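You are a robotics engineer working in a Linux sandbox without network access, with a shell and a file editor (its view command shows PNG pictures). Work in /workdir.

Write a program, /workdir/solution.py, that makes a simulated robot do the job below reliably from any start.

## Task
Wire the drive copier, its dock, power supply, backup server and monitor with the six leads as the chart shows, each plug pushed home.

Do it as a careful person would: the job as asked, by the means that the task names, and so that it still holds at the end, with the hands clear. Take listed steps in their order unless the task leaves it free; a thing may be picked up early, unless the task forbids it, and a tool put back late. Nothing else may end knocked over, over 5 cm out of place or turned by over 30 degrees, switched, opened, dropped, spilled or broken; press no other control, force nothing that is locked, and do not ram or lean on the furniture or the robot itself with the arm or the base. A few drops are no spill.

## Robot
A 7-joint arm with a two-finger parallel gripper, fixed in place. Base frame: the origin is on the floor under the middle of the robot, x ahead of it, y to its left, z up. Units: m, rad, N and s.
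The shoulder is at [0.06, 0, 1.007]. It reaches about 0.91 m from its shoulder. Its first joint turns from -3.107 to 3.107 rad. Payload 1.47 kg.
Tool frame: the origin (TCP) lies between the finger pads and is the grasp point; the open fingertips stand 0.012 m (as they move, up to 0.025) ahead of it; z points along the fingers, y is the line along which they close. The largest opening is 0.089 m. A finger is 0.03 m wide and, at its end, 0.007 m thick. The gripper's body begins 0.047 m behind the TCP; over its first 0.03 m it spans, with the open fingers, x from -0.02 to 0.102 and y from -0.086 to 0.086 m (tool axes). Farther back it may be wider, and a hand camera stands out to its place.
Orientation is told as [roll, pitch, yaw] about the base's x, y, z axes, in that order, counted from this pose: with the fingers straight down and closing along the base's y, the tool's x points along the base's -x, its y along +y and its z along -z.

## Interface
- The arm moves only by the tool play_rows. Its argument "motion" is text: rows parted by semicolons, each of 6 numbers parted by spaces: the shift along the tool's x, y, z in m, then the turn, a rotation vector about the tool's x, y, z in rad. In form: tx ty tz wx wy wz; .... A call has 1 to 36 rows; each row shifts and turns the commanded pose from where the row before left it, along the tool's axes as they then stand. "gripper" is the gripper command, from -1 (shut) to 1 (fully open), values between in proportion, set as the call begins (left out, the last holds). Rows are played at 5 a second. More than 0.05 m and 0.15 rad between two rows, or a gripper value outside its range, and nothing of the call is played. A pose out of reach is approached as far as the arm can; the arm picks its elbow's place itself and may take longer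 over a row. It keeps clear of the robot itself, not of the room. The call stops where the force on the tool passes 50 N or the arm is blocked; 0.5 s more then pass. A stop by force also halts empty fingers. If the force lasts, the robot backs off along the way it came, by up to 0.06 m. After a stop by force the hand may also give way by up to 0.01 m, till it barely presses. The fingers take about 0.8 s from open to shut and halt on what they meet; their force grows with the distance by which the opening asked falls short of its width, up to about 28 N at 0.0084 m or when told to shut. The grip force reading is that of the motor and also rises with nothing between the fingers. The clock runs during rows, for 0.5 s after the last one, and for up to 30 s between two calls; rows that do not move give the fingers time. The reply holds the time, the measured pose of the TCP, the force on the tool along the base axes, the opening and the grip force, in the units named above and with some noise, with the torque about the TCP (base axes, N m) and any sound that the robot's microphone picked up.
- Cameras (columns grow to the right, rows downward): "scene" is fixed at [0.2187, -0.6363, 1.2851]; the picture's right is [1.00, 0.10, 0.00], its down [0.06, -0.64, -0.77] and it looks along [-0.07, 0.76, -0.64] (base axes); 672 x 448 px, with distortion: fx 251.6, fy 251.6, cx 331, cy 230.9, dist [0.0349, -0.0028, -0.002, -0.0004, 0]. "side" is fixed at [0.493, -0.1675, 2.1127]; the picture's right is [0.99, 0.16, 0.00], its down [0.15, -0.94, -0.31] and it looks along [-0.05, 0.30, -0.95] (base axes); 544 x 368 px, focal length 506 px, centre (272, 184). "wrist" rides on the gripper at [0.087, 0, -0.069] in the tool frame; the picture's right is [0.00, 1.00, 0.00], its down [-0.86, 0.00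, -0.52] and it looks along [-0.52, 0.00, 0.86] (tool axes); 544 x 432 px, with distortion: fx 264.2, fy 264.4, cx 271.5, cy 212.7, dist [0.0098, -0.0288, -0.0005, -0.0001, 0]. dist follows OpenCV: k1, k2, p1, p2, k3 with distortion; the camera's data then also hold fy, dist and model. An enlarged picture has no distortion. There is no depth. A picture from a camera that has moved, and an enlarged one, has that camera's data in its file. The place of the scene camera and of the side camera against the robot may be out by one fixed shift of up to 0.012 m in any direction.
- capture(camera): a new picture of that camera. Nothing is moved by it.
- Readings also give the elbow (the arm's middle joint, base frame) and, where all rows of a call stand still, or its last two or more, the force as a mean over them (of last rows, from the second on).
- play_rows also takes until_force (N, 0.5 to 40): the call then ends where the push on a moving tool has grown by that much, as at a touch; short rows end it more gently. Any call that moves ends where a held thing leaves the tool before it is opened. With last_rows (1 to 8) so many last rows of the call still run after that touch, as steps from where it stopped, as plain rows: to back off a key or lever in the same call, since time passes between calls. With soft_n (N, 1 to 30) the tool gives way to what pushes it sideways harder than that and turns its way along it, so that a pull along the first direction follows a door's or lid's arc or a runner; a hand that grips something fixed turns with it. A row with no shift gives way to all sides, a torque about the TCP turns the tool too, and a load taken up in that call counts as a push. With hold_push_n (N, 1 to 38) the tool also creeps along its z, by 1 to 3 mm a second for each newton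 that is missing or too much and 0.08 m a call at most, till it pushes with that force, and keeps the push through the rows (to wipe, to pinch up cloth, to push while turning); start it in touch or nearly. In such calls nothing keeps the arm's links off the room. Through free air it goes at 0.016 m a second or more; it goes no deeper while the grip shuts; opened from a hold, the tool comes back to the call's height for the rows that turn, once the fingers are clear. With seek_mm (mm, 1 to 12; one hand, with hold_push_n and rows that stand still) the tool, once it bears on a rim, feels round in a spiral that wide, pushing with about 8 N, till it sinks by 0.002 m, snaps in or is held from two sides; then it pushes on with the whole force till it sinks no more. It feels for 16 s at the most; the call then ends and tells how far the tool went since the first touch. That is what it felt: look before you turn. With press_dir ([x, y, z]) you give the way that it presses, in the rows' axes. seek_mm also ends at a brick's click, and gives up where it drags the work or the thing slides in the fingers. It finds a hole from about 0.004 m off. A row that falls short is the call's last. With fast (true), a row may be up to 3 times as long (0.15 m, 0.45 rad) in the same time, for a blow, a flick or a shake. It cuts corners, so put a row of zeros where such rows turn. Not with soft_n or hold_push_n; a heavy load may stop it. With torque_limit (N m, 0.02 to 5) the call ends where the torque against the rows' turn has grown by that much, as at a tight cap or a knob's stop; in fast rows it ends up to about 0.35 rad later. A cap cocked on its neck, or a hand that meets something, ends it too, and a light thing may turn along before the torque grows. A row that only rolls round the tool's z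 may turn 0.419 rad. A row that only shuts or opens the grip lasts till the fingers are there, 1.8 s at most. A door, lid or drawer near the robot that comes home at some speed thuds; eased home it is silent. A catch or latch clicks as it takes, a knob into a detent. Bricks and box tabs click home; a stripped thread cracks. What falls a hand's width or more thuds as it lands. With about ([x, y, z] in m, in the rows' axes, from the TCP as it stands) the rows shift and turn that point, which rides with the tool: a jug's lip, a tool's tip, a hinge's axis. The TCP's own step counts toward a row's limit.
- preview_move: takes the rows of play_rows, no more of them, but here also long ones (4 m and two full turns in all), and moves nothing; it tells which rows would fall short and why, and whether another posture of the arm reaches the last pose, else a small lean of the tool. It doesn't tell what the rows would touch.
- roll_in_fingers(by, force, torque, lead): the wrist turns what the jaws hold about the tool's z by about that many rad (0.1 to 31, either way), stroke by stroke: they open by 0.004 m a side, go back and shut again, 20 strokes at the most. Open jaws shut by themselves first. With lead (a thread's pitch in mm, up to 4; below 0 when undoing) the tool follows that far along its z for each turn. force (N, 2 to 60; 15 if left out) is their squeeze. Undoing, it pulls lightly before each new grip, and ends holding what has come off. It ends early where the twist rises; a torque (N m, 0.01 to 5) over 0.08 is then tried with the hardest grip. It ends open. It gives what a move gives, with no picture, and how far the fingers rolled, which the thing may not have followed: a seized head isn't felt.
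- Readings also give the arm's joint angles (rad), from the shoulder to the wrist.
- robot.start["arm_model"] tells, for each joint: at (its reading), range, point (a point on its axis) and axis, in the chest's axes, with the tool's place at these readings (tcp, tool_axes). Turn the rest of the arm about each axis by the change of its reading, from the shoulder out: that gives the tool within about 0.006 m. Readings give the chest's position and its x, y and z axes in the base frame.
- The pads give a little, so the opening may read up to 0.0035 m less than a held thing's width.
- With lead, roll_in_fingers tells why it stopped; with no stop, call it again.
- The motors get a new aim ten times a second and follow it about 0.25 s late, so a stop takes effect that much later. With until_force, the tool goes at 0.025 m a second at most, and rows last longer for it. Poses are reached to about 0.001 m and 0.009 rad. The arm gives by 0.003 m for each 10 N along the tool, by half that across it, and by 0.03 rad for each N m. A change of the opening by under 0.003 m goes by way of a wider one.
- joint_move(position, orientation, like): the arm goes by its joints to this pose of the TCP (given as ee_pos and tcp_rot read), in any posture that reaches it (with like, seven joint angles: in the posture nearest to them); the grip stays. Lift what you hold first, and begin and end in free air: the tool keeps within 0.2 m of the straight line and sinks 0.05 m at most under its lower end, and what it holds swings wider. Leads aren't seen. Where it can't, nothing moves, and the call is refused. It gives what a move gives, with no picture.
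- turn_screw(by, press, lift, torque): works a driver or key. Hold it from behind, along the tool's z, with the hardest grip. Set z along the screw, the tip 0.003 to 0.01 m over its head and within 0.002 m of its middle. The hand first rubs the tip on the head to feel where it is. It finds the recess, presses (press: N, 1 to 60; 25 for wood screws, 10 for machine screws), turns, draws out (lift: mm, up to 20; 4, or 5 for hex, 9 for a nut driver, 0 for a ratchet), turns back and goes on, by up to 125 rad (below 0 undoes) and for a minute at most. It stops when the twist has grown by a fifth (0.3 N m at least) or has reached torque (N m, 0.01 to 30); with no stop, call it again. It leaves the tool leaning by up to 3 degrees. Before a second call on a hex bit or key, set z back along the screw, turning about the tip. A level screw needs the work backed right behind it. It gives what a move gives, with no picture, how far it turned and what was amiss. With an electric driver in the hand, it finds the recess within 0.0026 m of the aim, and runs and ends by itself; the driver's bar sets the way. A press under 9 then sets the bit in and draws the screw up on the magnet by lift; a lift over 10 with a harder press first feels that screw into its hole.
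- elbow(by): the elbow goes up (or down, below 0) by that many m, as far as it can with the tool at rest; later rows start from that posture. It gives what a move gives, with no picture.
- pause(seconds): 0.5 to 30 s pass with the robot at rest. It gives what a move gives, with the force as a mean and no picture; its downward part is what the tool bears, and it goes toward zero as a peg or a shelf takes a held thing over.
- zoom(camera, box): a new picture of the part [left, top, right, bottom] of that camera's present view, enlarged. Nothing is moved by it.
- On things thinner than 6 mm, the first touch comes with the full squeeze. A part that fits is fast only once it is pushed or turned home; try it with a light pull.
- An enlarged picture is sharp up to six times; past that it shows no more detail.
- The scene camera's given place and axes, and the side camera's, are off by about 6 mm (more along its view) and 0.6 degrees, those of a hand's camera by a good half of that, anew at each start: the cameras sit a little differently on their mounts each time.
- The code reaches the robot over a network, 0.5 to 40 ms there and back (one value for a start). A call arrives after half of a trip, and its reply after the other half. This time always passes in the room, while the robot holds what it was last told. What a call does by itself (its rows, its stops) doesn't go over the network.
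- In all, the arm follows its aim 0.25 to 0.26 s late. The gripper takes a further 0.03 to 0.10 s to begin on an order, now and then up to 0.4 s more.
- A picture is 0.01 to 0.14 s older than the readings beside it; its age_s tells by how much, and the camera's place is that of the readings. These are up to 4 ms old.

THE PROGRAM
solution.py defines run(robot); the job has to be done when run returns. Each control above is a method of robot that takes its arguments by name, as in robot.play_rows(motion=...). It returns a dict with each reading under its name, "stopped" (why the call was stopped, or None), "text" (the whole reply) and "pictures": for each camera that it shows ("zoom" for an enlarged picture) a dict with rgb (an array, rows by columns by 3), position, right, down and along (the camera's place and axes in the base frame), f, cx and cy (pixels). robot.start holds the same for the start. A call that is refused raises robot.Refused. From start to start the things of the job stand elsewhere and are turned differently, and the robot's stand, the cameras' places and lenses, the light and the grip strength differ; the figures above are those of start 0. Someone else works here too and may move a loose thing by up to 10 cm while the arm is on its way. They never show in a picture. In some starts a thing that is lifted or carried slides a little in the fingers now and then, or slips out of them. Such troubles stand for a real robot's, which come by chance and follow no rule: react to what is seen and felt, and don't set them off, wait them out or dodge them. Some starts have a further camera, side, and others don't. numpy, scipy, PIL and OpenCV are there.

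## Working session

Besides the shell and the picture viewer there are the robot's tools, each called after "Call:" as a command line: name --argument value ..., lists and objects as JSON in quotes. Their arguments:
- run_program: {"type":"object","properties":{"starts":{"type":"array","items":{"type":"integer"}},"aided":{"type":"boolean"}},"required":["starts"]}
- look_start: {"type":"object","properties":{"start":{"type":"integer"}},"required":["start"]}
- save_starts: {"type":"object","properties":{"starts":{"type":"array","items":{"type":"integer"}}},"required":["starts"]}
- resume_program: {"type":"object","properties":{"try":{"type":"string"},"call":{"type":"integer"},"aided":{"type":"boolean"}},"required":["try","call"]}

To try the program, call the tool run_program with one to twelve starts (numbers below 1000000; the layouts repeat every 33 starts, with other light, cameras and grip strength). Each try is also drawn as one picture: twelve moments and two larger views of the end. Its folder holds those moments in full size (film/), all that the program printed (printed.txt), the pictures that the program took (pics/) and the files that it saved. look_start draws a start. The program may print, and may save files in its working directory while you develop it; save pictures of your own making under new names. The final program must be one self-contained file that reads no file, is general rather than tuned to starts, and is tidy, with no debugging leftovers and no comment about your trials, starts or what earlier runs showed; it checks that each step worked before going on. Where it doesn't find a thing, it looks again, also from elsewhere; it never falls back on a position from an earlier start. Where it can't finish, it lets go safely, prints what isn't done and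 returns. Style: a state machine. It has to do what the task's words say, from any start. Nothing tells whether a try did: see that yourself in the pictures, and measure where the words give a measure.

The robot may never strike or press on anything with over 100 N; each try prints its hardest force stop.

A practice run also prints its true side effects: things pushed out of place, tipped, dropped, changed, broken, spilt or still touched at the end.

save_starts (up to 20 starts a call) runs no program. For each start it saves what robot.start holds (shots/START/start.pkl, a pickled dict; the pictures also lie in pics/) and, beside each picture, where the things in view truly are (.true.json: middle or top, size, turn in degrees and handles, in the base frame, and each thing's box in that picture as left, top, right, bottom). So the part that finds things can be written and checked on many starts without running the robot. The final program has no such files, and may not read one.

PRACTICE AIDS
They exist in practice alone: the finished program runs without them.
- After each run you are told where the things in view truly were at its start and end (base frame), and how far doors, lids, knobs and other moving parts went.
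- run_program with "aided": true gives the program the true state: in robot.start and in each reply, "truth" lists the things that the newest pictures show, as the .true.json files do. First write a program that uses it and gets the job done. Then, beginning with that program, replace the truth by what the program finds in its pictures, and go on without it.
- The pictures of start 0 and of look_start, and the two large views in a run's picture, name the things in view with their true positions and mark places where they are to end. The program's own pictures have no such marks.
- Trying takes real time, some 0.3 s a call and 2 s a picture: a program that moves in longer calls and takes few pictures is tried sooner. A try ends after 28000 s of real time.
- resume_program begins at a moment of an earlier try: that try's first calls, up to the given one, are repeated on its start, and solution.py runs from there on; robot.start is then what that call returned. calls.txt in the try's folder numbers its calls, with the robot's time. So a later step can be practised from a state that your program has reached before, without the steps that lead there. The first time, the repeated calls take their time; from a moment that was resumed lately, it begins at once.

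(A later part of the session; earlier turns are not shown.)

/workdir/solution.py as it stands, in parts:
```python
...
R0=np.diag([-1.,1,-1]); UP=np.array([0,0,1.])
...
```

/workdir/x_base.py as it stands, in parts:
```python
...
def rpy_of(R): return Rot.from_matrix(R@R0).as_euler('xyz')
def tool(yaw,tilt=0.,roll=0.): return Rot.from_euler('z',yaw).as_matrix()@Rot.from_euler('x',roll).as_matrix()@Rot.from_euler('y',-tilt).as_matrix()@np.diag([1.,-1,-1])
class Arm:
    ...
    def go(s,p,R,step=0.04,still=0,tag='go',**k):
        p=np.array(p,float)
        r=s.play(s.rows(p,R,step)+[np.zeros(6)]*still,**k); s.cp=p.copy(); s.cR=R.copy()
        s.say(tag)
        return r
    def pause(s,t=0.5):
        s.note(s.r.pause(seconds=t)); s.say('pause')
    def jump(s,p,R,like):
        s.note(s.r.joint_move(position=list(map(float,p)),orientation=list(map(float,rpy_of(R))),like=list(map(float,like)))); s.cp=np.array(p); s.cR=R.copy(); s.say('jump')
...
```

View /workdir/v/a.png

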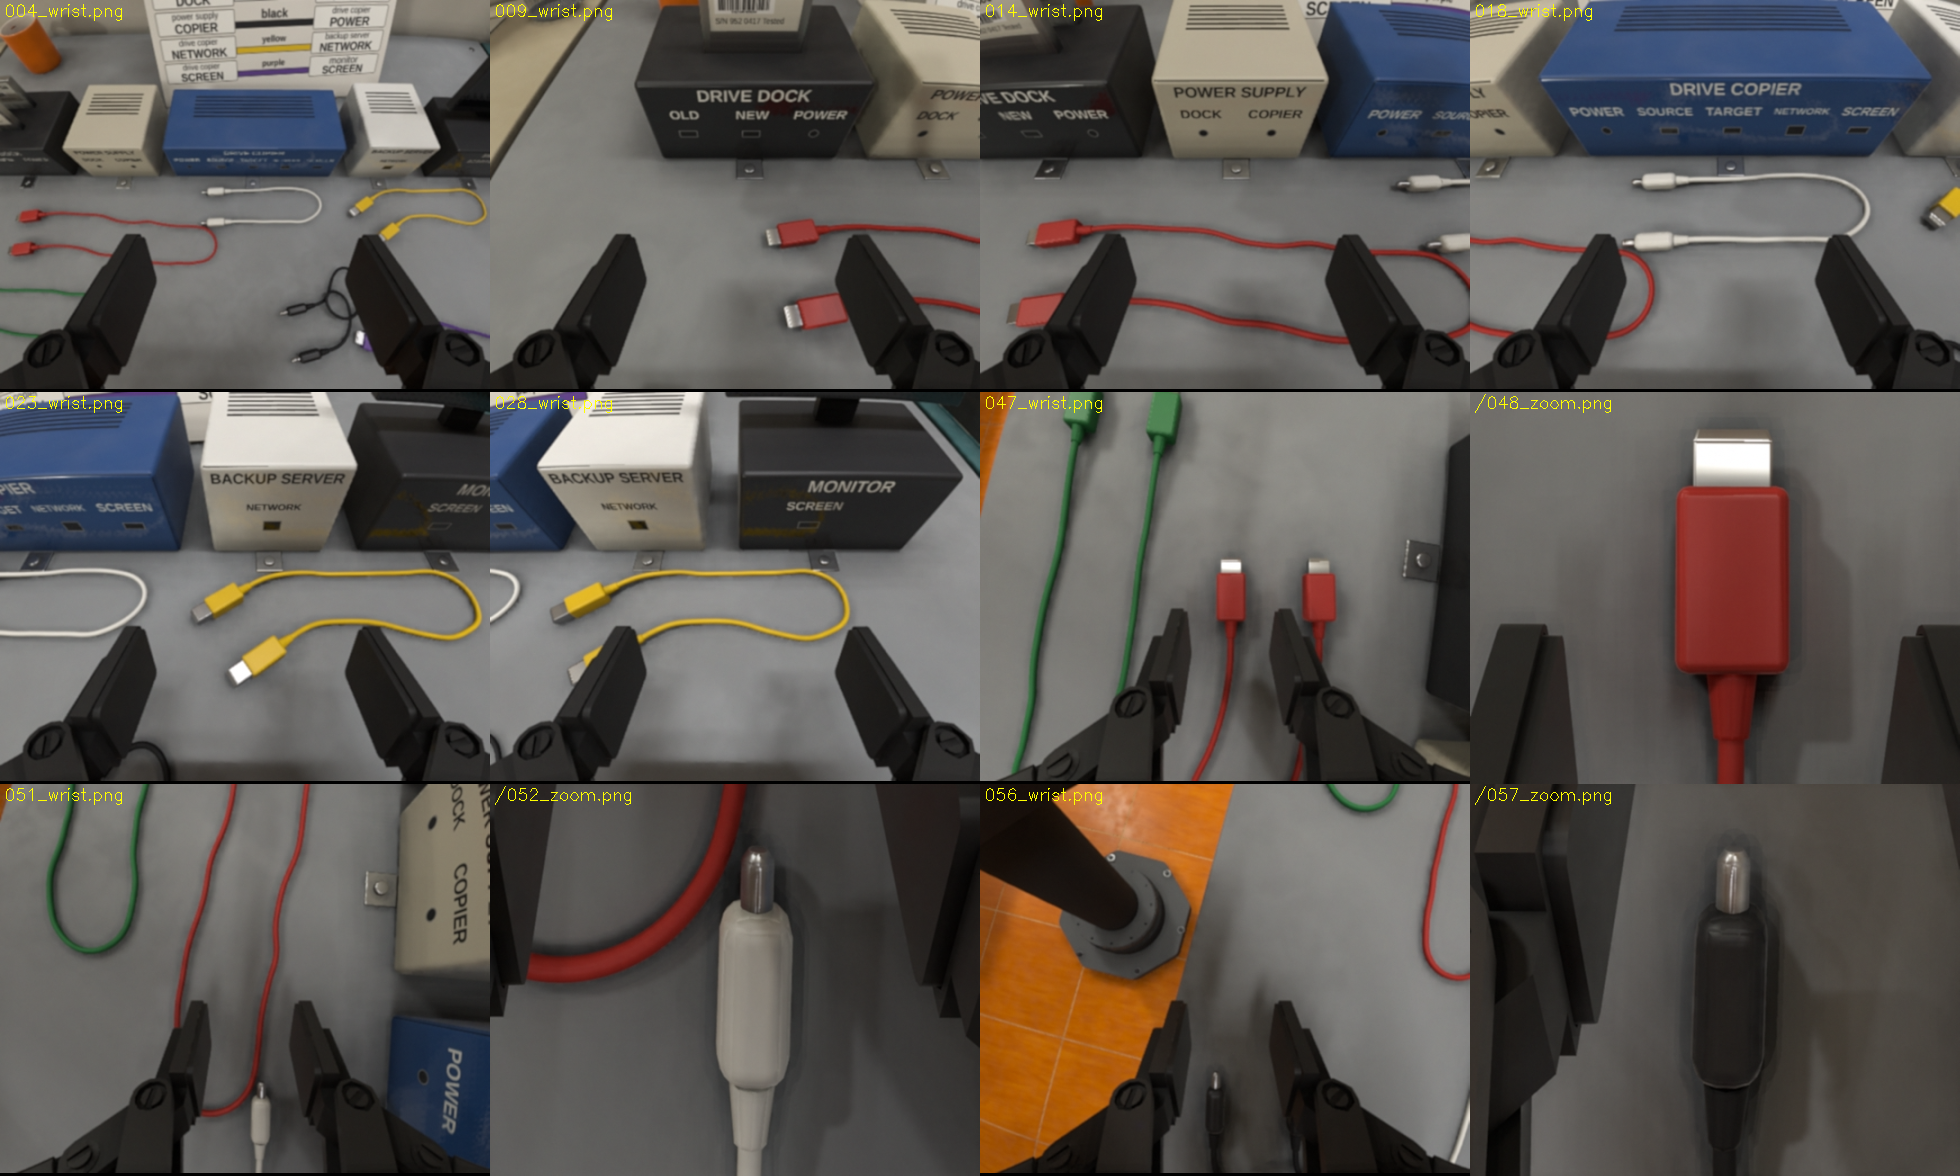

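View /workdir/runs/004_start0/film.png

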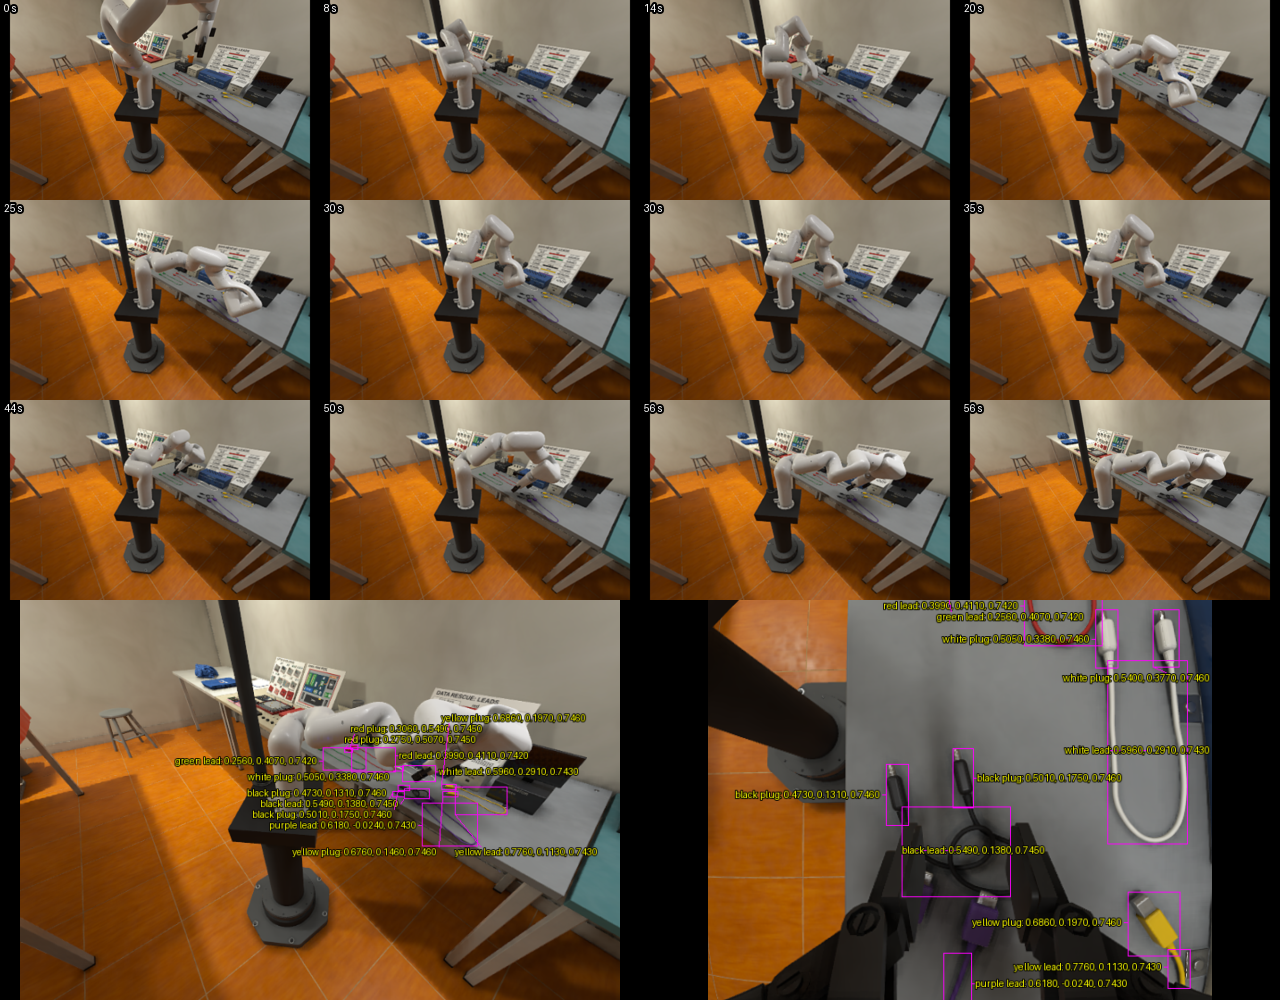

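```bash
cd /workdir; cat x_base.py > solution.py; cat >> solution.py <<'E'
def run(robot):
    A=Arm(robot)
    yaw=np.radians(45); n=np.array([np.cos(yaw),np.sin(yaw),0]); u=np.array([n[1],-n[0],0]); z=UP
    C=np.array([0.604,0.371,0.74])
    def raw(tag):
        r=A.last; print(tag,'cmd',np.round(A.cp*1e3,2),np.round(rpy_of(A.cR),4),'got',np.round(np.array(r['ee_pos'])*1e3,1),r['tcp_rot'],r['joint angles'],r['time'])
    A.say=raw
    A.jump(C-0.2*n+0.15*z,tool(yaw,0.0),[0.55,0.3,0,2.2,0,0.6,-0.2]);A.pause()
    A.go(C-0.15*n+0.1*z,tool(yaw,0.7),still=2);A.pause()
    for ax in range(3):
        for i in range(10):
            A.go(A.cp+0.0003*np.eye(3)[ax],A.cR,still=2,tag='ax%d'%ax)
    for i in range(10):
        A.go(A.cp,Rot.from_rotvec([0,0,0.002]).as_matrix()@A.cR,still=2,tag='yaw')
    for i in range(6):
        A.go(A.cp,A.cR,still=2,tag='still')
    for i in range(6):
        A.go(A.cp-0.01*n,A.cR,tag='back')
        A.go(A.cp+0.0102*n,A.cR,still=2,tag='fwd')
    for i in range(6):
        A.go(A.cp+0.0003*n,A.cR,still=0,tag='uf',until_force=10)
    for i in range(6):
        A.go(A.cp+0.0003*n,A.cR,still=0,tag='soft',soft_n=10)
E
```

```text
(no output)
```

Call:
run_program --starts '[0]'

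```text
start 0: the program ran to its end; ended at 79 s after 74 calls; force stops 0; side effects: none; picture: runs/005_start0/film.png
truly, at the start (base frame, m): red lead middle [0.399, 0.411, 0.742]; red plug middle [0.275, 0.507, 0.745], turned 54.0 degrees; red plug middle [0.306, 0.549, 0.745], turned 54.0 degrees; green lead middle [0.256, 0.407, 0.742]; green plug middle [0.125, 0.501, 0.745], turned 45.0 degrees; green plug middle [0.162, 0.538, 0.745], turned 45.0 degrees; white lead middle [0.596, 0.291, 0.743]; white plug middle [0.505, 0.338, 0.746], turned 48.0 degrees; white plug middle [0.54, 0.377, 0.746], turned 48.0 degrees; black lead middle [0.549, 0.138, 0.745]; black plug middle [0.473, 0.131, 0.746], turned 58.0 degrees; black plug middle [0.501, 0.175, 0.746], turned 58.0 degrees; yellow lead middle [0.776, 0.113, 0.743]; yellow plug middle [0.676, 0.146, 0.746], turned 79.0 degrees; yellow plug middle [0.686, 0.197, 0.746], turned 79.0 degrees; purple lead middle [0.618, -0.024, 0.743]
truly, at the end (base frame, m): red lead middle [0.399, 0.411, 0.742]; red plug middle [0.275, 0.507, 0.745], turned 54.0 degrees; red plug middle [0.306, 0.549, 0.745], turned 54.0 degrees; green lead middle [0.256, 0.407, 0.742]; green plug middle [0.125, 0.501, 0.745], turned 45.0 degrees; green plug middle [0.162, 0.538, 0.745], turned 45.0 degrees; white lead middle [0.596, 0.291, 0.743]; white plug middle [0.505, 0.338, 0.746], turned 48.0 degrees; white plug middle [0.54, 0.377, 0.746], turned 48.0 degrees; black lead middle [0.549, 0.138, 0.745]; black plug middle [0.473, 0.131, 0.746], turned 58.0 degrees; black plug middle [0.501, 0.175, 0.746], turned 58.0 degrees; yellow lead middle [0.776, 0.113, 0.743]; yellow plug middle [0.676,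 0.146, 0.746], turned 79.0 degrees; yellow plug middle [0.686, 0.197, 0.746], turned 79.0 degrees; purple lead middle [0.618, -0.024, 0.743]
3362] got [495.2 261.  844.2] [0.002, 0.696, -2.334] [0.494, 0.171, 0.129, 2.328, 1.974, 0.11, -2.135] 67.5
fwd cmd [501.64 268.64 843.  ] [ 0.      0.7    -2.3362] got [502.1 268.7 843.7] [0.002, 0.696, -2.334] [0.497, 0.199, 0.134, 2.295, 1.953, 0.099, -2.11] 68.6
back cmd [494.57 261.57 843.  ] [ 0.      0.7    -2.3362] got [494.5 261.5 844.2] [0.002, 0.698, -2.334] [0.497, 0.171, 0.127, 2.328, 1.981, 0.11, -2.14] 69.4
fwd cmd [501.78 268.78 843.  ] [ 0.      0.7    -2.3362] got [501.7 268.7 842.9] [0.002, 0.696, -2.334] [0.499, 0.201, 0.133, 2.295, 1.962, 0.101, -2.119] 70.5
uf cmd [501.99 268.99 843.  ] [ 0.      0.7    -2.3362] got [502.6 268.7 843.2] [0.002, 0.696, -2.334] [0.497, 0.202, 0.133, 2.293, 1.957, 0.101, -2.114] 71.2
uf cmd [502.21 269.21 843.  ] [ 0.      0.7    -2.3362] got [502.5 269.8 843.1] [0.002, 0.696, -2.334] [0.501, 0.204, 0.133, 2.29, 1.958, 0.099, -2.115] 71.9
uf cmd [502.42 269.42 843.  ] [ 0.      0.7    -2.3362] got [502.6 269.7 843.1] [0.002, 0.696, -2.334] [0.499, 0.204, 0.133, 2.29, 1.958, 0.099, -2.115] 72.7
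uf cmd [502.63 269.63 843.  ] [ 0.      0.7    -2.3362] got [503.6 269.8 843.1] [0.002, 0.696, -2.334] [0.499, 0.206, 0.133, 2.288, 1.955, 0.099, -2.11] 73.4
uf cmd [502.84 269.84 843.  ] [ 0.      0.7    -2.3362] got [504.1 269.9 843.2] [0.002, 0.696, -2.334] [0.499, 0.206, 0.134, 2.288, 1.951, 0.099, -2.108] 74.1
uf cmd [503.06 270.06 843.  ] [ 0.      0.7    -2.3362] got [504.1 270.  843.2] [0.002, 0.696, -2.334] [0.499, 0.206, 0.133, 2.286, 1.951, 0.099, -2.108] 74.8
soft cmd [503.27 270.27 843.  ] [ 0.      0.7    -2.3362] got [504.1 270.  843.2] [0.002, 0.696, -2.334] [0.499, 0.206, 0.133, 2.288, 1.951, 0.099, -2.108] 75.6
soft cmd [503.48 270.48 843.  ] [ 0.      0.7    -2.3362] got [504.  271.1 843.1] [0.002, 0.696, -2.334] [0.501, 0.208, 0.134, 2.285, 1.953, 0.098, -2.108] 76.3
soft cmd [503.69 270.69 843.  ] [ 0.      0.7    -2.3362] got [504.1 270.9 843.1] [0.002, 0.696, -2.334] [0.501, 0.208, 0.134, 2.285, 1.953, 0.098, -2.108] 77.0
soft cmd [503.9 270.9 843. ] [ 0.      0.7    -2.3362] got [505.  270.9 843. ] [0.002, 0.696, -2.334] [0.499, 0.209, 0.134, 2.283, 1.948, 0.098, -2.105] 77.7
soft cmd [504.12 271.12 843.  ] [ 0.      0.7    -2.3362] got [505.  270.9 843.1] [0.002, 0.696, -2.334] [0.499, 0.209, 0.134, 2.283, 1.948, 0.098, -2.105] 78.5
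soft cmd [504.33 271.33 843.  ] [ 0.      0.7    -2.3362] got [505.  270.9 843.1] [0.002, 0.696, -2.334] [0.499, 0.209, 0.134, 2.283, 1.948, 0.098, -2.105] 79.2
```

```bash
cd /workdir; cat runs/005_start0/printed.txt
```

```text
jump cmd [462.58 229.58 890.  ] [ 0.      0.     -2.3562] got [462.5 230.  889.5] [0.0, 0.002, -2.356] [0.677, 0.075, -0.161, 2.189, 0.017, 0.878, -0.279] 3.2
pause cmd [462.58 229.58 890.  ] [ 0.      0.     -2.3562] got [462.4 230.  889.7] [0.0, 0.002, -2.354] [0.677, 0.075, -0.161, 2.189, 0.017, 0.878, -0.281] 4.2
go cmd [497.93 264.93 840.  ] [ 0.      0.7    -2.3562] got [498.6 264.3 840.8] [0.002, 0.696, -2.358] [0.506, 0.197, 0.124, 2.297, 2.04, 0.089, -2.178] 6.6
pause cmd [497.93 264.93 840.  ] [ 0.      0.7    -2.3562] got [498.4 264.1 840.6] [0.0, 0.695, -2.36] [0.506, 0.197, 0.124, 2.299, 2.04, 0.089, -2.176] 7.6
ax0 cmd [498.23 264.93 840.  ] [ 0.      0.7    -2.3562] got [498.4 264.1 840.6] [0.0, 0.695, -2.36] [0.506, 0.197, 0.124, 2.299, 2.04, 0.089, -2.176] 8.8
ax0 cmd [498.53 264.93 840.  ] [ 0.      0.7    -2.3562] got [498.4 264.1 840.6] [0.0, 0.695, -2.36] [0.506, 0.197, 0.124, 2.299, 2.04, 0.089, -2.176] 9.9
ax0 cmd [498.83 264.93 840.  ] [ 0.      0.7    -2.3562] got [498.4 264.2 840.6] [0.0, 0.695, -2.36] [0.506, 0.197, 0.124, 2.299, 2.04, 0.089, -2.176] 11.0
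ax0 cmd [499.13 264.93 840.  ] [ 0.      0.7    -2.3562] got [498.2 265.2 840.5] [0.0, 0.695, -2.36] [0.508, 0.199, 0.124, 2.295, 2.044, 0.087, -2.178] 12.1
ax0 cmd [499.43 264.93 840.  ] [ 0.      0.7    -2.3562] got [499.6 265.1 840.6] [0.0, 0.695, -2.36] [0.508, 0.201, 0.124, 2.293, 2.039, 0.087, -2.175] 13.3
ax0 cmd [499.73 264.93 840.  ] [ 0.      0.7    -2.3562] got [499.6 265.2 840.6] [0.0, 0.695, -2.36] [0.508, 0.201, 0.124, 2.293, 2.039, 0.087, -2.173] 14.4
ax0 cmd [500.03 264.93 840.  ] [ 0.      0.7    -2.3562] got [500.3 265.2 841.6] [0.0, 0.695, -2.36] [0.504, 0.201, 0.127, 2.293, 2.025, 0.087, -2.161] 15.5
ax0 cmd [500.33 264.93 840.  ] [ 0.      0.7    -2.3562] got [500.3 265.2 841.5] [0.0, 0.695, -2.36] [0.504, 0.201, 0.127, 2.293, 2.025, 0.087, -2.161] 16.6
ax0 cmd [500.63 264.93 840.  ] [ 0.      0.7    -2.3562] got [500.3 265.2 841.5] [0.0, 0.695, -2.36] [0.504, 0.201, 0.127, 2.293, 2.025, 0.087, -2.161] 17.8
ax0 cmd [500.93 264.93 840.  ] [ 0.      0.7    -2.3562] got [500.3 265.3 840.6] [0.0, 0.695, -2.36] [0.506, 0.202, 0.126, 2.292, 2.033, 0.087, -2.169] 18.9
ax1 cmd [500.93 265.23 840.  ] [ 0.      0.7    -2.3562] got [500.3 265.3 840.6] [0.0, 0.695, -2.36] [0.506, 0.202, 0.126, 2.292, 2.033, 0.087, -2.169] 20.0
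ax1 cmd [500.93 265.53 840.  ] [ 0.      0.7    -2.3562] got [500.3 265.3 840.6] [0.0, 0.695, -2.36] [0.506, 0.202, 0.126, 2.292, 2.033, 0.087, -2.169] 21.1
ax1 cmd [500.93 265.83 840.  ] [ 0.      0.7    -2.3562] got [501.  266.2 840.4] [0.0, 0.695, -2.36] [0.506, 0.206, 0.126, 2.286, 2.03, 0.086, -2.166] 22.3
ax1 cmd [500.93 266.13 840.  ] [ 0.      0.7    -2.3562] got [501.2 266.4 841.4] [0.0, 0.695, -2.36] [0.504, 0.204, 0.127, 2.288, 2.023, 0.086, -2.157] 23.4
ax1 cmd [500.93 266.43 840.  ] [ 0.      0.7    -2.3562] got [501.2 266.5 841.4] [0.0, 0.695, -2.36] [0.504, 0.204, 0.127, 2.288, 2.023, 0.086, -2.157] 24.5
ax1 cmd [500.93 266.73 840.  ] [ 0.      0.7    -2.3562] got [501.2 266.5 841.4] [0.0, 0.695, -2.36] [0.504, 0.204, 0.127, 2.288, 2.023, 0.086, -2.157] 25.6
ax1 cmd [500.93 267.03 840.  ] [ 0.      0.7    -2.3562] got [501.1 267.5 841.6] [0.0, 0.695, -2.36] [0.506, 0.206, 0.129, 2.286, 2.025, 0.084, -2.157] 26.8
ax1 cmd [500.93 267.33 840.  ] [ 0.      0.7    -2.3562] got [501.1 267.5 841.7] [0.0, 0.695, -2.36] [0.506, 0.206, 0.129, 2.286, 2.025, 0.084, -2.157] 27.9
ax1 cmd [500.93 267.63 840.  ] [ 0.      0.7    -2.3562] got [501.1 267.5 841.7] [0.0, 0.695, -2.36] [0.506, 0.206, 0.129, 2.286, 2.025, 0.084, -2.157] 29.0
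ax1 cmd [500.93 267.93 840.  ] [ 0.      0.7    -2.3562] got [500.9 268.4 841.5] [0.0, 0.695, -2.36] [0.51, 0.208, 0.129, 2.285, 2.028, 0.082, -2.159] 30.1
ax2 cmd [500.93 267.93 840.3 ] [ 0.      0.7    -2.3562] got [500.9 268.4 841.6] [0.0, 0.695, -2.36] [0.51, 0.206, 0.129, 2.285, 2.028, 0.082, -2.159] 31.3
ax2 cmd [500.93 267.93 840.6 ] [ 0.      0.7    -2.3562] got [500.9 267.3 842.5] [0.0, 0.695, -2.36] [0.506, 0.202, 0.131, 2.288, 2.016, 0.082, -2.149] 32.4
ax2 cmd [500.93 267.93 840.9 ] [ 0.      0.7    -2.3562] got [501.  267.3 842.6] [0.0, 0.695, -2.36] [0.506, 0.202, 0.131, 2.288, 2.016, 0.082, -2.149] 33.5
ax2 cmd [500.93 267.93 841.2 ] [ 0.      0.7    -2.3562] got [501.  267.3 842.6] [0.0, 0.695, -2.36] [0.506, 0.202, 0.131, 2.288, 2.016, 0.082, -2.149] 34.6
ax2 cmd [500.93 267.93 841.5 ] [ 0.      0.7    -2.3562] got [501.1 268.3 843.6] [0.0, 0.695, -2.36] [0.506, 0.201, 0.134, 2.286, 2.011, 0.079, -2.142] 35.8
ax2 cmd [500.93 267.93 841.8 ] [ 0.      0.7    -2.3562] got [501.1 268.3 843.6] [0.0, 0.695, -2.36] [0.506, 0.201, 0.134, 2.286, 2.011, 0.079, -2.142] 36.9
ax2 cmd [500.93 267.93 842.1 ] [ 0.      0.7    -2.3562] got [501.1 268.3 843.6] [0.0, 0.695, -2.36] [0.506, 0.201, 0.134, 2.286, 2.011, 0.079, -2.142] 38.0
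ax2 cmd [500.93 267.93 842.4 ] [ 0.      0.7    -2.3562] got [501.1 268.3 843.6] [0.0, 0.695, -2.36] [0.506, 0.201, 0.134, 2.286, 2.011, 0.079, -2.142] 39.1
ax2 cmd [500.93 267.93 842.7 ] [ 0.      0.7    -2.3562] got [501.1 268.3 843.6] [0.0, 0.695, -2.36] [0.506, 0.201, 0.134, 2.286, 2.011, 0.079, -2.142] 40.3
ax2 cmd [500.93 267.93 843.  ] [ 0.      0.7    -2.3562] got [501.1 268.3 843.6] [0.0, 0.695, -2.36] [0.506, 0.201, 0.134, 2.286, 2.011, 0.079, -2.142] 41.4
yaw cmd [500.93 267.93 843.  ] [ 0.      0.7    -2.3542] got [501.1 268.3 843.6] [0.0, 0.695, -2.36] [0.506, 0.201, 0.134, 2.286, 2.011, 0.079, -2.142] 42.5
yaw cmd [500.93 267.93 843.  ] [-0.      0.7    -2.3522] got [501.1 268.2 843.6] [0.0, 0.695, -2.351] [0.501, 0.199, 0.136, 2.292, 1.991, 0.086, -2.129] 43.6
yaw cmd [500.93 267.93 843.  ] [ 0.      0.7    -2.3502] got [501.1 268.2 843.6] [0.0, 0.695, -2.351] [0.501, 0.199, 0.136, 2.292, 1.991, 0.086, -2.129] 44.8
yaw cmd [500.93 267.93 843.  ] [ 0.      0.7    -2.3482] got [501.  268.2 844.5] [0.002, 0.695, -2.351] [0.499, 0.197, 0.14, 2.293, 1.983, 0.086, -2.121] 45.9
yaw cmd [500.93 267.93 843.  ] [ 0.      0.7    -2.3462] got [501.2 268.3 843.6] [0.0, 0.695, -2.351] [0.501, 0.199, 0.136, 2.292, 1.991, 0.086, -2.129] 47.0
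yaw cmd [500.93 267.93 843.  ] [ 0.      0.7    -2.3442] got [501.6 268.  843.8] [0.0, 0.695, -2.342] [0.494, 0.197, 0.14, 2.295, 1.967, 0.093, -2.115] 48.1
yaw cmd [500.93 267.93 843.  ] [ 0.      0.7    -2.3422] got [501.6 268.  843.8] [0.0, 0.695, -2.342] [0.494, 0.197, 0.14, 2.295, 1.967, 0.093, -2.115] 49.3
yaw cmd [500.93 267.93 843.  ] [ 0.      0.7    -2.3402] got [501.6 268.1 844.7] [0.0, 0.695, -2.342] [0.494, 0.195, 0.141, 2.297, 1.958, 0.093, -2.107] 50.4
yaw cmd [500.93 267.93 843.  ] [ 0.      0.7    -2.3382] got [501.6 268.1 844.7] [0.0, 0.695, -2.342] [0.494, 0.195, 0.141, 2.297, 1.958, 0.093, -2.107] 51.5
yaw cmd [500.93 267.93 843.  ] [ 0.      0.7    -2.3362] got [501.6 268.1 844.7] [0.0, 0.695, -2.342] [0.494, 0.195, 0.141, 2.297, 1.958, 0.093, -2.107] 52.6
still cmd [500.93 267.93 843.  ] [ 0.      0.7    -2.3362] got [501.6 268.1 844.7] [0.0, 0.695, -2.342] [0.494, 0.195, 0.141, 2.297, 1.958, 0.093, -2.107] 53.8
still cmd [500.93 267.93 843.  ] [ 0.      0.7    -2.3362] got [501.6 268.1 844.7] [0.0, 0.695, -2.342] [0.494, 0.195, 0.141, 2.297, 1.958, 0.093, -2.107] 54.9
still cmd [500.93 267.93 843.  ] [ 0.      0.7    -2.3362] got [501.6 268.1 844.7] [0.0, 0.695, -2.342] [0.494, 0.195, 0.141, 2.297, 1.958, 0.093, -2.107] 56.0
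still cmd [500.93 267.93 843.  ] [ 0.      0.7    -2.3362] got [501.6 268.1 844.7] [0.0, 0.695, -2.342] [0.494, 0.195, 0.141, 2.297, 1.958, 0.093, -2.107] 57.1
still cmd [500.93 267.93 843.  ] [ 0.      0.7    -2.3362] got [501.6 268.1 844.7] [0.0, 0.695, -2.342] [0.494, 0.195, 0.141, 2.297, 1.958, 0.093, -2.107] 58.3
still cmd [500.93 267.93 843.  ] [ 0.      0.7    -2.3362] got [501.6 268.1 844.7] [0.0, 0.695, -2.342] [0.494, 0.195, 0.141, 2.297, 1.958, 0.093, -2.107] 59.4
back cmd [493.86 260.86 843.  ] [ 0.      0.7    -2.3362] got [494.8 260.9 844.5] [0.002, 0.696, -2.335] [0.49, 0.169, 0.133, 2.328, 1.976, 0.108, -2.135] 60.1
fwd cmd [501.08 268.08 843.  ] [ 0.      0.7    -2.3362] got [502.1 268.5 844. ] [0.002, 0.697, -2.333] [0.492, 0.197, 0.14, 2.297, 1.951, 0.099, -2.11] 61.2
back cmd [494. 261. 843.] [ 0.      0.7    -2.3362] got [494.4 261.5 844.4] [0.002, 0.698, -2.332] [0.492, 0.171, 0.131, 2.328, 1.979, 0.108, -2.14] 62.0
fwd cmd [501.22 268.22 843.  ] [ 0.      0.7    -2.3362] got [501.5 268.7 844.4] [0.002, 0.696, -2.334] [0.494, 0.195, 0.14, 2.297, 1.95, 0.098, -2.107] 63.1
back cmd [494.15 261.15 843.  ] [ 0.      0.7    -2.3362] got [494.9 262.3 845.1] [0.002, 0.698, -2.333] [0.494, 0.171, 0.133, 2.327, 1.974, 0.106, -2.131] 63.8
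fwd cmd [501.36 268.36 843.  ] [ 0.      0.7    -2.3362] got [501.9 269.3 844.4] [0.002, 0.696, -2.334] [0.496, 0.197, 0.138, 2.295, 1.95, 0.098, -2.105] 64.9
back cmd [494.29 261.29 843.  ] [ 0.      0.7    -2.3362] got [494.5 262.  844.6] [0.002, 0.696, -2.334] [0.494, 0.171, 0.131, 2.328, 1.976, 0.108, -2.135] 65.7
fwd cmd [501.5 268.5 843. ] [ 0.      0.7    -2.3362] got [501.2 268.5 844.7] [0.002, 0.696, -2.334] [0.496, 0.195, 0.138, 2.299, 1.95, 0.099, -2.105] 66.8
back cmd [494.43 261.43 843.  ] [ 0.      0.7    -2.3362] got [495.2 261.  844.2] [0.002, 0.696, -2.334] [0.494, 0.171, 0.129, 2.328, 1.974, 0.11, -2.135] 67.5
fwd cmd [501.64 268.64 843.  ] [ 0.      0.7    -2.3362] got [502.1 268.7 843.7] [0.002, 0.696, -2.334] [0.497, 0.199, 0.134, 2.295, 1.953, 0.099, -2.11] 68.6
back cmd [494.57 261.57 843.  ] [ 0.      0.7    -2.3362] got [494.5 261.5 844.2] [0.002, 0.698, -2.334] [0.497, 0.171, 0.127, 2.328, 1.981, 0.11, -2.14] 69.4
fwd cmd [501.78 268.78 843.  ] [ 0.      0.7    -2.3362] got [501.7 268.7 842.9] [0.002, 0.696, -2.334] [0.499, 0.201, 0.133, 2.295, 1.962, 0.101, -2.119] 70.5
uf cmd [501.99 268.99 843.  ] [ 0.      0.7    -2.3362] got [502.6 268.7 843.2] [0.002, 0.696, -2.334] [0.497, 0.202, 0.133, 2.293, 1.957, 0.101, -2.114] 71.2
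uf cmd [502.21 269.21 843.  ] [ 0.      0.7    -2.3362] got [502.5 269.8 843.1] [0.002, 0.696, -2.334] [0.501, 0.204, 0.133, 2.29, 1.958, 0.099, -2.115] 71.9
uf cmd [502.42 269.42 843.  ] [ 0.      0.7    -2.3362] got [502.6 269.7 843.1] [0.002, 0.696, -2.334] [0.499, 0.204, 0.133, 2.29, 1.958, 0.099, -2.115] 72.7
uf cmd [502.63 269.63 843.  ] [ 0.      0.7    -2.3362] got [503.6 269.8 843.1] [0.002, 0.696, -2.334] [0.499, 0.206, 0.133, 2.288, 1.955, 0.099, -2.11] 73.4
uf cmd [502.84 269.84 843.  ] [ 0.      0.7    -2.3362] got [504.1 269.9 843.2] [0.002, 0.696, -2.334] [0.499, 0.206, 0.134, 2.288, 1.951, 0.099, -2.108] 74.1
uf cmd [503.06 270.06 843.  ] [ 0.      0.7    -2.3362] got [504.1 270.  843.2] [0.002, 0.696, -2.334] [0.499, 0.206, 0.133, 2.286, 1.951, 0.099, -2.108] 74.8
soft cmd [503.27 270.27 843.  ] [ 0.      0.7    -2.3362] got [504.1 270.  843.2] [0.002, 0.696, -2.334] [0.499, 0.206, 0.133, 2.288, 1.951, 0.099, -2.108] 75.6
soft cmd [503.48 270.48 843.  ] [ 0.      0.7    -2.3362] got [504.  271.1 843.1] [0.002, 0.696, -2.334] [0.501, 0.208, 0.134, 2.285, 1.953, 0.098, -2.108] 76.3
soft cmd [503.69 270.69 843.  ] [ 0.      0.7    -2.3362] got [504.1 270.9 843.1] [0.002, 0.696, -2.334] [0.501, 0.208, 0.134, 2.285, 1.953, 0.098, -2.108] 77.0
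soft cmd [503.9 270.9 843. ] [ 0.      0.7    -2.3362] got [505.  270.9 843. ] [0.002, 0.696, -2.334] [0.499, 0.209, 0.134, 2.283, 1.948, 0.098, -2.105] 77.7
soft cmd [504.12 271.12 843.  ] [ 0.      0.7    -2.3362] got [505.  270.9 843.1] [0.002, 0.696, -2.334] [0.499, 0.209, 0.134, 2.283, 1.948, 0.098, -2.105] 78.5
soft cmd [504.33 271.33 843.  ] [ 0.      0.7    -2.3362] got [505.  270.9 843.1] [0.002, 0.696, -2.334] [0.499, 0.209, 0.134, 2.283, 1.948, 0.098, -2.105] 79.2
```

```bash
mkdir -p /workdir/src; cd /workdir; cat > src/a_core.py <<'E'
import cv2
import numpy as np
from scipy.optimize import least_squares
from scipy.spatial.transform import Rotation

UP = np.array([0.0, 0.0, 1.0])
deg = np.radians


# ---------------------------------------------------------------- geometry

def turn(vector):
    """The rotation matrix of a rotation vector."""
    return cv2.Rodrigues(np.asarray(vector, float))[0]


def turn_vector(matrix):
    return Rotation.from_matrix(matrix).as_rotvec()


def wrap(angle):
    return (angle + np.pi) % (2 * np.pi) - np.pi


def heading(yaw):
    return np.array([np.cos(yaw), np.sin(yaw), 0.0])


def yaw_of(vector):
    return np.arctan2(vector[1], vector[0])


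def level_axes(yaw):
    """Columns: ahead, left, up."""
    return turn(UP * yaw)


def hand_axes(yaw, tilt=0.0, roll=0.0):
    """Tool axes with the camera's side toward yaw and the fingers swung that way by tilt."""
    return level_axes(yaw) @ turn([roll, 0, 0]) @ turn([0, -tilt, 0]) @ np.diag([1.0, -1.0, -1.0])


TOOL_AT_ZERO = np.diag([-1.0, 1.0, -1.0])


def axes_of_reading(angles):
    return Rotation.from_euler("xyz", angles).as_matrix() @ TOOL_AT_ZERO


def reading_of_axes(axes):
    return Rotation.from_matrix(axes @ TOOL_AT_ZERO).as_euler("xyz")


class View:
    """A picture with its camera. mount is the camera's shift and turn against its given place."""

    def __init__(self, picture, mount=None):
        self.rgb = np.ascontiguousarray(picture["rgb"])
        self.size = np.array(self.rgb.shape[1::-1])
        self.focal = np.array([picture["f"], picture.get("fy", picture["f"])], float)
        self.centre = np.array([picture["cx"], picture["cy"]], float)
        self.dist = np.array(picture.get("dist", np.zeros(5)), float)
        self.given_origin = np.array(picture["position"], float)
        u, _, vt = np.linalg.svd(np.array([picture[k] for k in ("right", "down", "along")], float).T)
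        self.given_axes = u @ vt
        self.set_mount(np.zeros(6) if mount is None else mount)

    def set_mount(self, mount):
        self.origin = self.given_origin + self.given_axes @ mount[:3]
        self.axes = self.given_axes @ turn(mount[3:])

    def project(self, points):
        """Pixels of points; those behind the camera or far off its axis land outside the picture."""
        local = (np.asarray(points) - self.origin) @ self.axes
        depth = np.maximum(local[..., 2], 1e-6)
        x, y = local[..., 0] / depth, local[..., 1] / depth
        if self.dist.any():
            k1, k2, p1, p2, k3 = self.dist
            r2 = np.minimum(x * x + y * y, 2.7)
            gain = 1 + r2 * (k1 + r2 * (k2 + r2 * k3))
            xy = np.clip(x * y, -2.7, 2.7)
            x, y = (x * gain + 2 * p1 * xy + p2 * (r2 + 2 * np.minimum(x * x, 2.7)),
                    y * gain + 2 * p2 * xy + p1 * (r2 + 2 * np.minimum(y * y, 2.7)))
        return np.clip(np.stack([x, y], -1) * self.focal + self.centre, -9999, 9999)

    def rays(self, pixels):
        flat = (np.asarray(pixels, float).reshape(-1, 1, 2) - self.centre) / self.focal
        if self.dist.any():
            flat = cv2.undistortPoints(flat, np.eye(3), self.dist)
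        return np.c_[flat[:, 0], np.ones(len(flat))] @ self.axes.T

    def on_plane(self, pixels, point, normal):
        rays = self.rays(pixels)
        return self.origin + rays * ((point - self.origin) @ normal / (rays @ normal))[:, None]

    def shows(self, pixels, margin=0):
        return ((pixels >= margin) & (pixels <= self.size - 1 - margin)).all(-1)

    def sample(self, points, image=None):
        """The picture at a grid of points, and which of them it shows."""
        pixels = self.project(points).astype(np.float32)
        image = self.rgb if image is None else image
        values = cv2.remap(image, pixels, None, cv2.INTER_LINEAR, borderMode=cv2.BORDER_REPLICATE)
        return values, self.shows(pixels)


def grid(origin, across, down):
    """Points origin + across[j] + down[i]."""
    return origin + down[:, None, :] + across[None, :, :]


class Chain:
    """The arm's kinematics, to choose postures and to tell what is within reach."""

    def __init__(self, start):
        model, chest = start["arm_model"], np.array(start["chest position"])
        self.at, self.range = np.array(model["at"]), np.array(model["range"])
        self.points = np.array(model["point"]) + chest
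        self.directions = np.array([a / np.linalg.norm(a) for a in model["axis"]])
        self.tcp, self.tool_axes = np.array(model["tcp"]) + chest, np.array(model["tool_axes"]).T
        self.shoulder = self.points[1]

    def forward(self, joints):
        """TCP, tool axes, and each joint's point and axis."""
        rotation, shift, points, directions = np.eye(3), np.zeros(3), [], []
        for point, direction, change in zip(self.points, self.directions, joints - self.at):
            points.append(rotation @ point + shift)
            directions.append(rotation @ direction)
            step = turn(direction * change)
            shift = shift + rotation @ (point - step @ point)
            rotation = rotation @ step
        return rotation @ self.tcp + shift, rotation @ self.tool_axes, np.array(points), np.array(directions)

    def solve(self, position, axes, joints, margin=0.08):
        """Joint angles for a pose, searched from joints on, or None."""
        joints = np.array(joints, float)
        low, high = self.range[:, 0] + margin, self.range[:, 1] - margin
        for _ in range(70):
            tcp, tool, points, directions = self.forward(joints)
            error = np.r_[position - tcp, 0.3 * turn_vector(axes @ tool.T)]
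            if np.linalg.norm(error) < 3e-4:
                return joints
            jacobian = np.r_[np.cross(directions, tcp - points).T, 0.3 * directions.T]
            for _ in range(2):
                step = jacobian.T @ np.linalg.solve(jacobian @ jacobian.T + 1e-4 * np.eye(6), error)
                jacobian[:, (joints <= low) & (step < 0) | (joints >= high) & (step > 0)] = 0
            joints = np.clip(joints + step * min(1.0, 0.3 / max(np.abs(step).max(), 1e-9)), low, high)
        return None

    def posture(self, position, axes, ahead):
        """An elbow-up posture for a pose. The hand gets there from the yaw ahead by the shorter turn."""
        bearing = yaw_of(position - 0.247 * axes[:, 2] - self.shoulder)
        yaw = yaw_of(np.cross(UP, axes[:, 1]))
        twist = wrap(bearing - ahead) - wrap(yaw - ahead)
        for swing in (0.0, 0.5, -0.5, 1.0, -1.0):
            seed = [bearing - swing, 0.4, swing, 1.9, 0.0, 0.8, np.clip(twist, -2.9, 2.9)]
            joints = self.solve(position, axes, seed)
            if joints is not None and self.forward(joints)[2][3, 2] > self.shoulder[2] - 0.02:
                return joints
        return None
E
cat > src/x_survey.py <<'E'
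import pickle,time
np.set_printoptions(suppress=True,linewidth=200,precision=4)
class Arm:
    def __init__(s,robot):
        s.r=robot; s.note(robot.start); s.log=[]; s.chain=Chain(robot.start)
    def note(s,r):
        s.last=r; s.p=np.array(r['ee_pos']); s.R=axes_of_reading(r['tcp_rot']); return r
    def rows(s,p,R,step=0.045,tn=0.14):
        w=turn_vector(s.R.T@R)
        n=max(1,int(np.ceil(max(np.linalg.norm(p-s.p)/step,np.linalg.norm(w)/tn))))
        out=[];Rc=s.R.copy()
        for i in range(n):
            out.append(np.r_[Rc.T@(p-s.p)/n,w/n]); Rc=Rc@turn(w/n)
        return out
    def play(s,rows,**k):
        for i in range(0,len(rows),36):
            r=s.note(s.r.play_rows(motion='; '.join(' '.join('%.6f'%v for v in x) for x in rows[i:i+36]),**k))
        return r
    def say(s,tag,p=None,R=None):
        r=s.last
        extra=[l for l in r['text'].split('\n') if l.split(':')[0] not in ('time','ee_pos','tcp_rot','force','ft_torque','width','grip_force','joint angles','elbow','chest position','chest axes') and 'joints allow' not in l]
        print(tag,'t',r['time'],*(() if p is None else ('err mm',np.round((s.p-p)*1e3,1),np.round(turn_vector(R.T@s.R),3))),r['stopped'],'F',r['force'],'T',r['ft_torque'],'w',r['width'],r['grip_force'],'q',np.round(r['joint angles'],2),extra)
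    def go(s,p,R,step=0.045,still=0,tag='go',**k):
        p=np.array(p,float)
        r=s.play(s.rows(p,R,step)+[np.zeros(6)]*still,**k)
        s.say(tag,p,R)
        return r
    def jump(s,p,R,like):
        s.note(s.r.joint_move(position=list(map(float,p)),orientation=list(map(float,reading_of_axes(R))),like=list(map(float,like)))); s.say('jump',p,R); print('like',like)
    def pic(s,tag,box=None,camera='wrist'):
        r=s.r.capture(camera=camera) if box is None else s.r.zoom(camera=camera,box=[int(b) for b in box])
        p=list(r['pictures'].values())[0]
        s.log.append((tag,p,s.p.copy(),s.R.copy()))
        return View(p)
    def save(s): pickle.dump(s.log,open('log.pkl','wb'))
    def cam(s):
        v=View(s.r.start['pictures']['wrist']); R0=axes_of_reading(s.r.start['tcp_rot'])
        t=R0.T@(v.origin-s.r.start['ee_pos']); C=R0.T@v.axes
        v.origin=s.p+s.R@t; v.axes=s.R@C
        return v,t
    def zoom(s,tag,pts,margin=4):
        v,_=s.cam(); px=v.project(pts); lo=px.min(0)-margin;hi=px.max(0)+margin
        lo=np.clip(lo,0,v.size-20);hi=np.clip(hi,lo+20,v.size)
        return s.pic(tag,np.r_[lo,hi])
COPIER=np.array([0.11,0.255,0.076])
def blue_blobs(view):
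    hsv=cv2.cvtColor(cv2.GaussianBlur(view.rgb,(0,0),1.0),cv2.COLOR_RGB2HSV)
    m=cv2.inRange(hsv,(98,85,22),(122,255,255))
    m=cv2.morphologyEx(m,cv2.MORPH_CLOSE,np.ones((3,3)))
    return sorted(cv2.findContours(m,cv2.RETR_EXTERNAL,cv2.CHAIN_APPROX_NONE)[0],key=cv2.contourArea,reverse=True)
def rough(views,shoulder):
    best=None
    for v in views:
        for c in blue_blobs(v)[:4]:
            if cv2.contourArea(c)<60: continue
            p=v.on_plane(c[:,0].mean(0),0.79*UP,UP)[0]
            area=cv2.contourArea(c)*((p-v.origin)@v.axes[:,2]/v.focal[0])**2
            if np.linalg.norm((p-shoulder)[:2])<0.9 and (p-v.origin)@v.axes[:,2]>0 and (best is None or area>best[0]): best=(area,p)
    return best
def fit_box(view,guess):
    c=blue_blobs(view)[0][:,0]
    dirs=np.stack([np.cos(np.arange(32)*np.pi/16),np.sin(np.arange(32)*np.pi/16)])
    h=(c@dirs).max(0)
    corners=np.array([[a,b,z] for a in(0,1) for b in(-.5,.5) for z in(0,1)])*COPIER
    def res(x): return (view.project(x[:3]+corners@level_axes(x[3]).T)@dirs).max(0)-h
    return min((least_squares(res,np.r_[guess[:3],guess[3]+d],loss='soft_l1',x_scale=[.01,.01,.01,.1]) for d in(0,.5,-.5)),key=lambda r:r.cost)
def run(robot):
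    A=Arm(robot)
    area,c=rough([View(p) for p in robot.start['pictures'].values()],A.chain.shoulder)
    yaw=yaw_of(c-A.chain.shoulder);_,t=A.cam()
    print('rough',area,c,t)
    R=hand_axes(yaw,deg(35)); p=c-0.2*heading(yaw)+0.33*UP-R@t
    A.jump(p,R,A.chain.posture(p,R,yaw)); A.go(p,R,still=1,gripper=-0.2)
    v=A.pic('over')
    r=fit_box(v,np.r_[c-0.05*heading(yaw)-0.05*UP,yaw]); print('box',r.x,r.cost)
    C=np.r_[r.x[:2],0.74];yaw=r.x[3];n=heading(yaw);u=np.cross(n,UP)
    k=0
    for name,du,w in [('dock',-0.38,0.155),('supply',-0.21,0.11),('copier',0,0.22),('server',0.205,0.1),('monitor',0.36,0.15)]:
        T=C+du*u+0.04*UP
        b=np.clip(wrap(yaw_of(T-A.chain.shoulder)-yaw),-deg(15),deg(15))
        for side in (1,-1):
            tilt,el=((68,38),(48,48))[(k+k//2)%2];k+=1
            az=yaw+b+side*deg(18);R=hand_axes(az,deg(tilt))
            p=T+0.215*(-np.cos(deg(el))*heading(az)+np.sin(deg(el))*UP)-R@t
            A.go(p,R,still=2,tag=name)
            A.zoom(name,np.array([T+a*(w/2+0.02)*u+z*UP for a in(-1,1) for z in(-0.055,0.05)]))
    A.save()
E
cat src/a_core.py src/x_survey.py > solution.py
```

```text
(no output)
```

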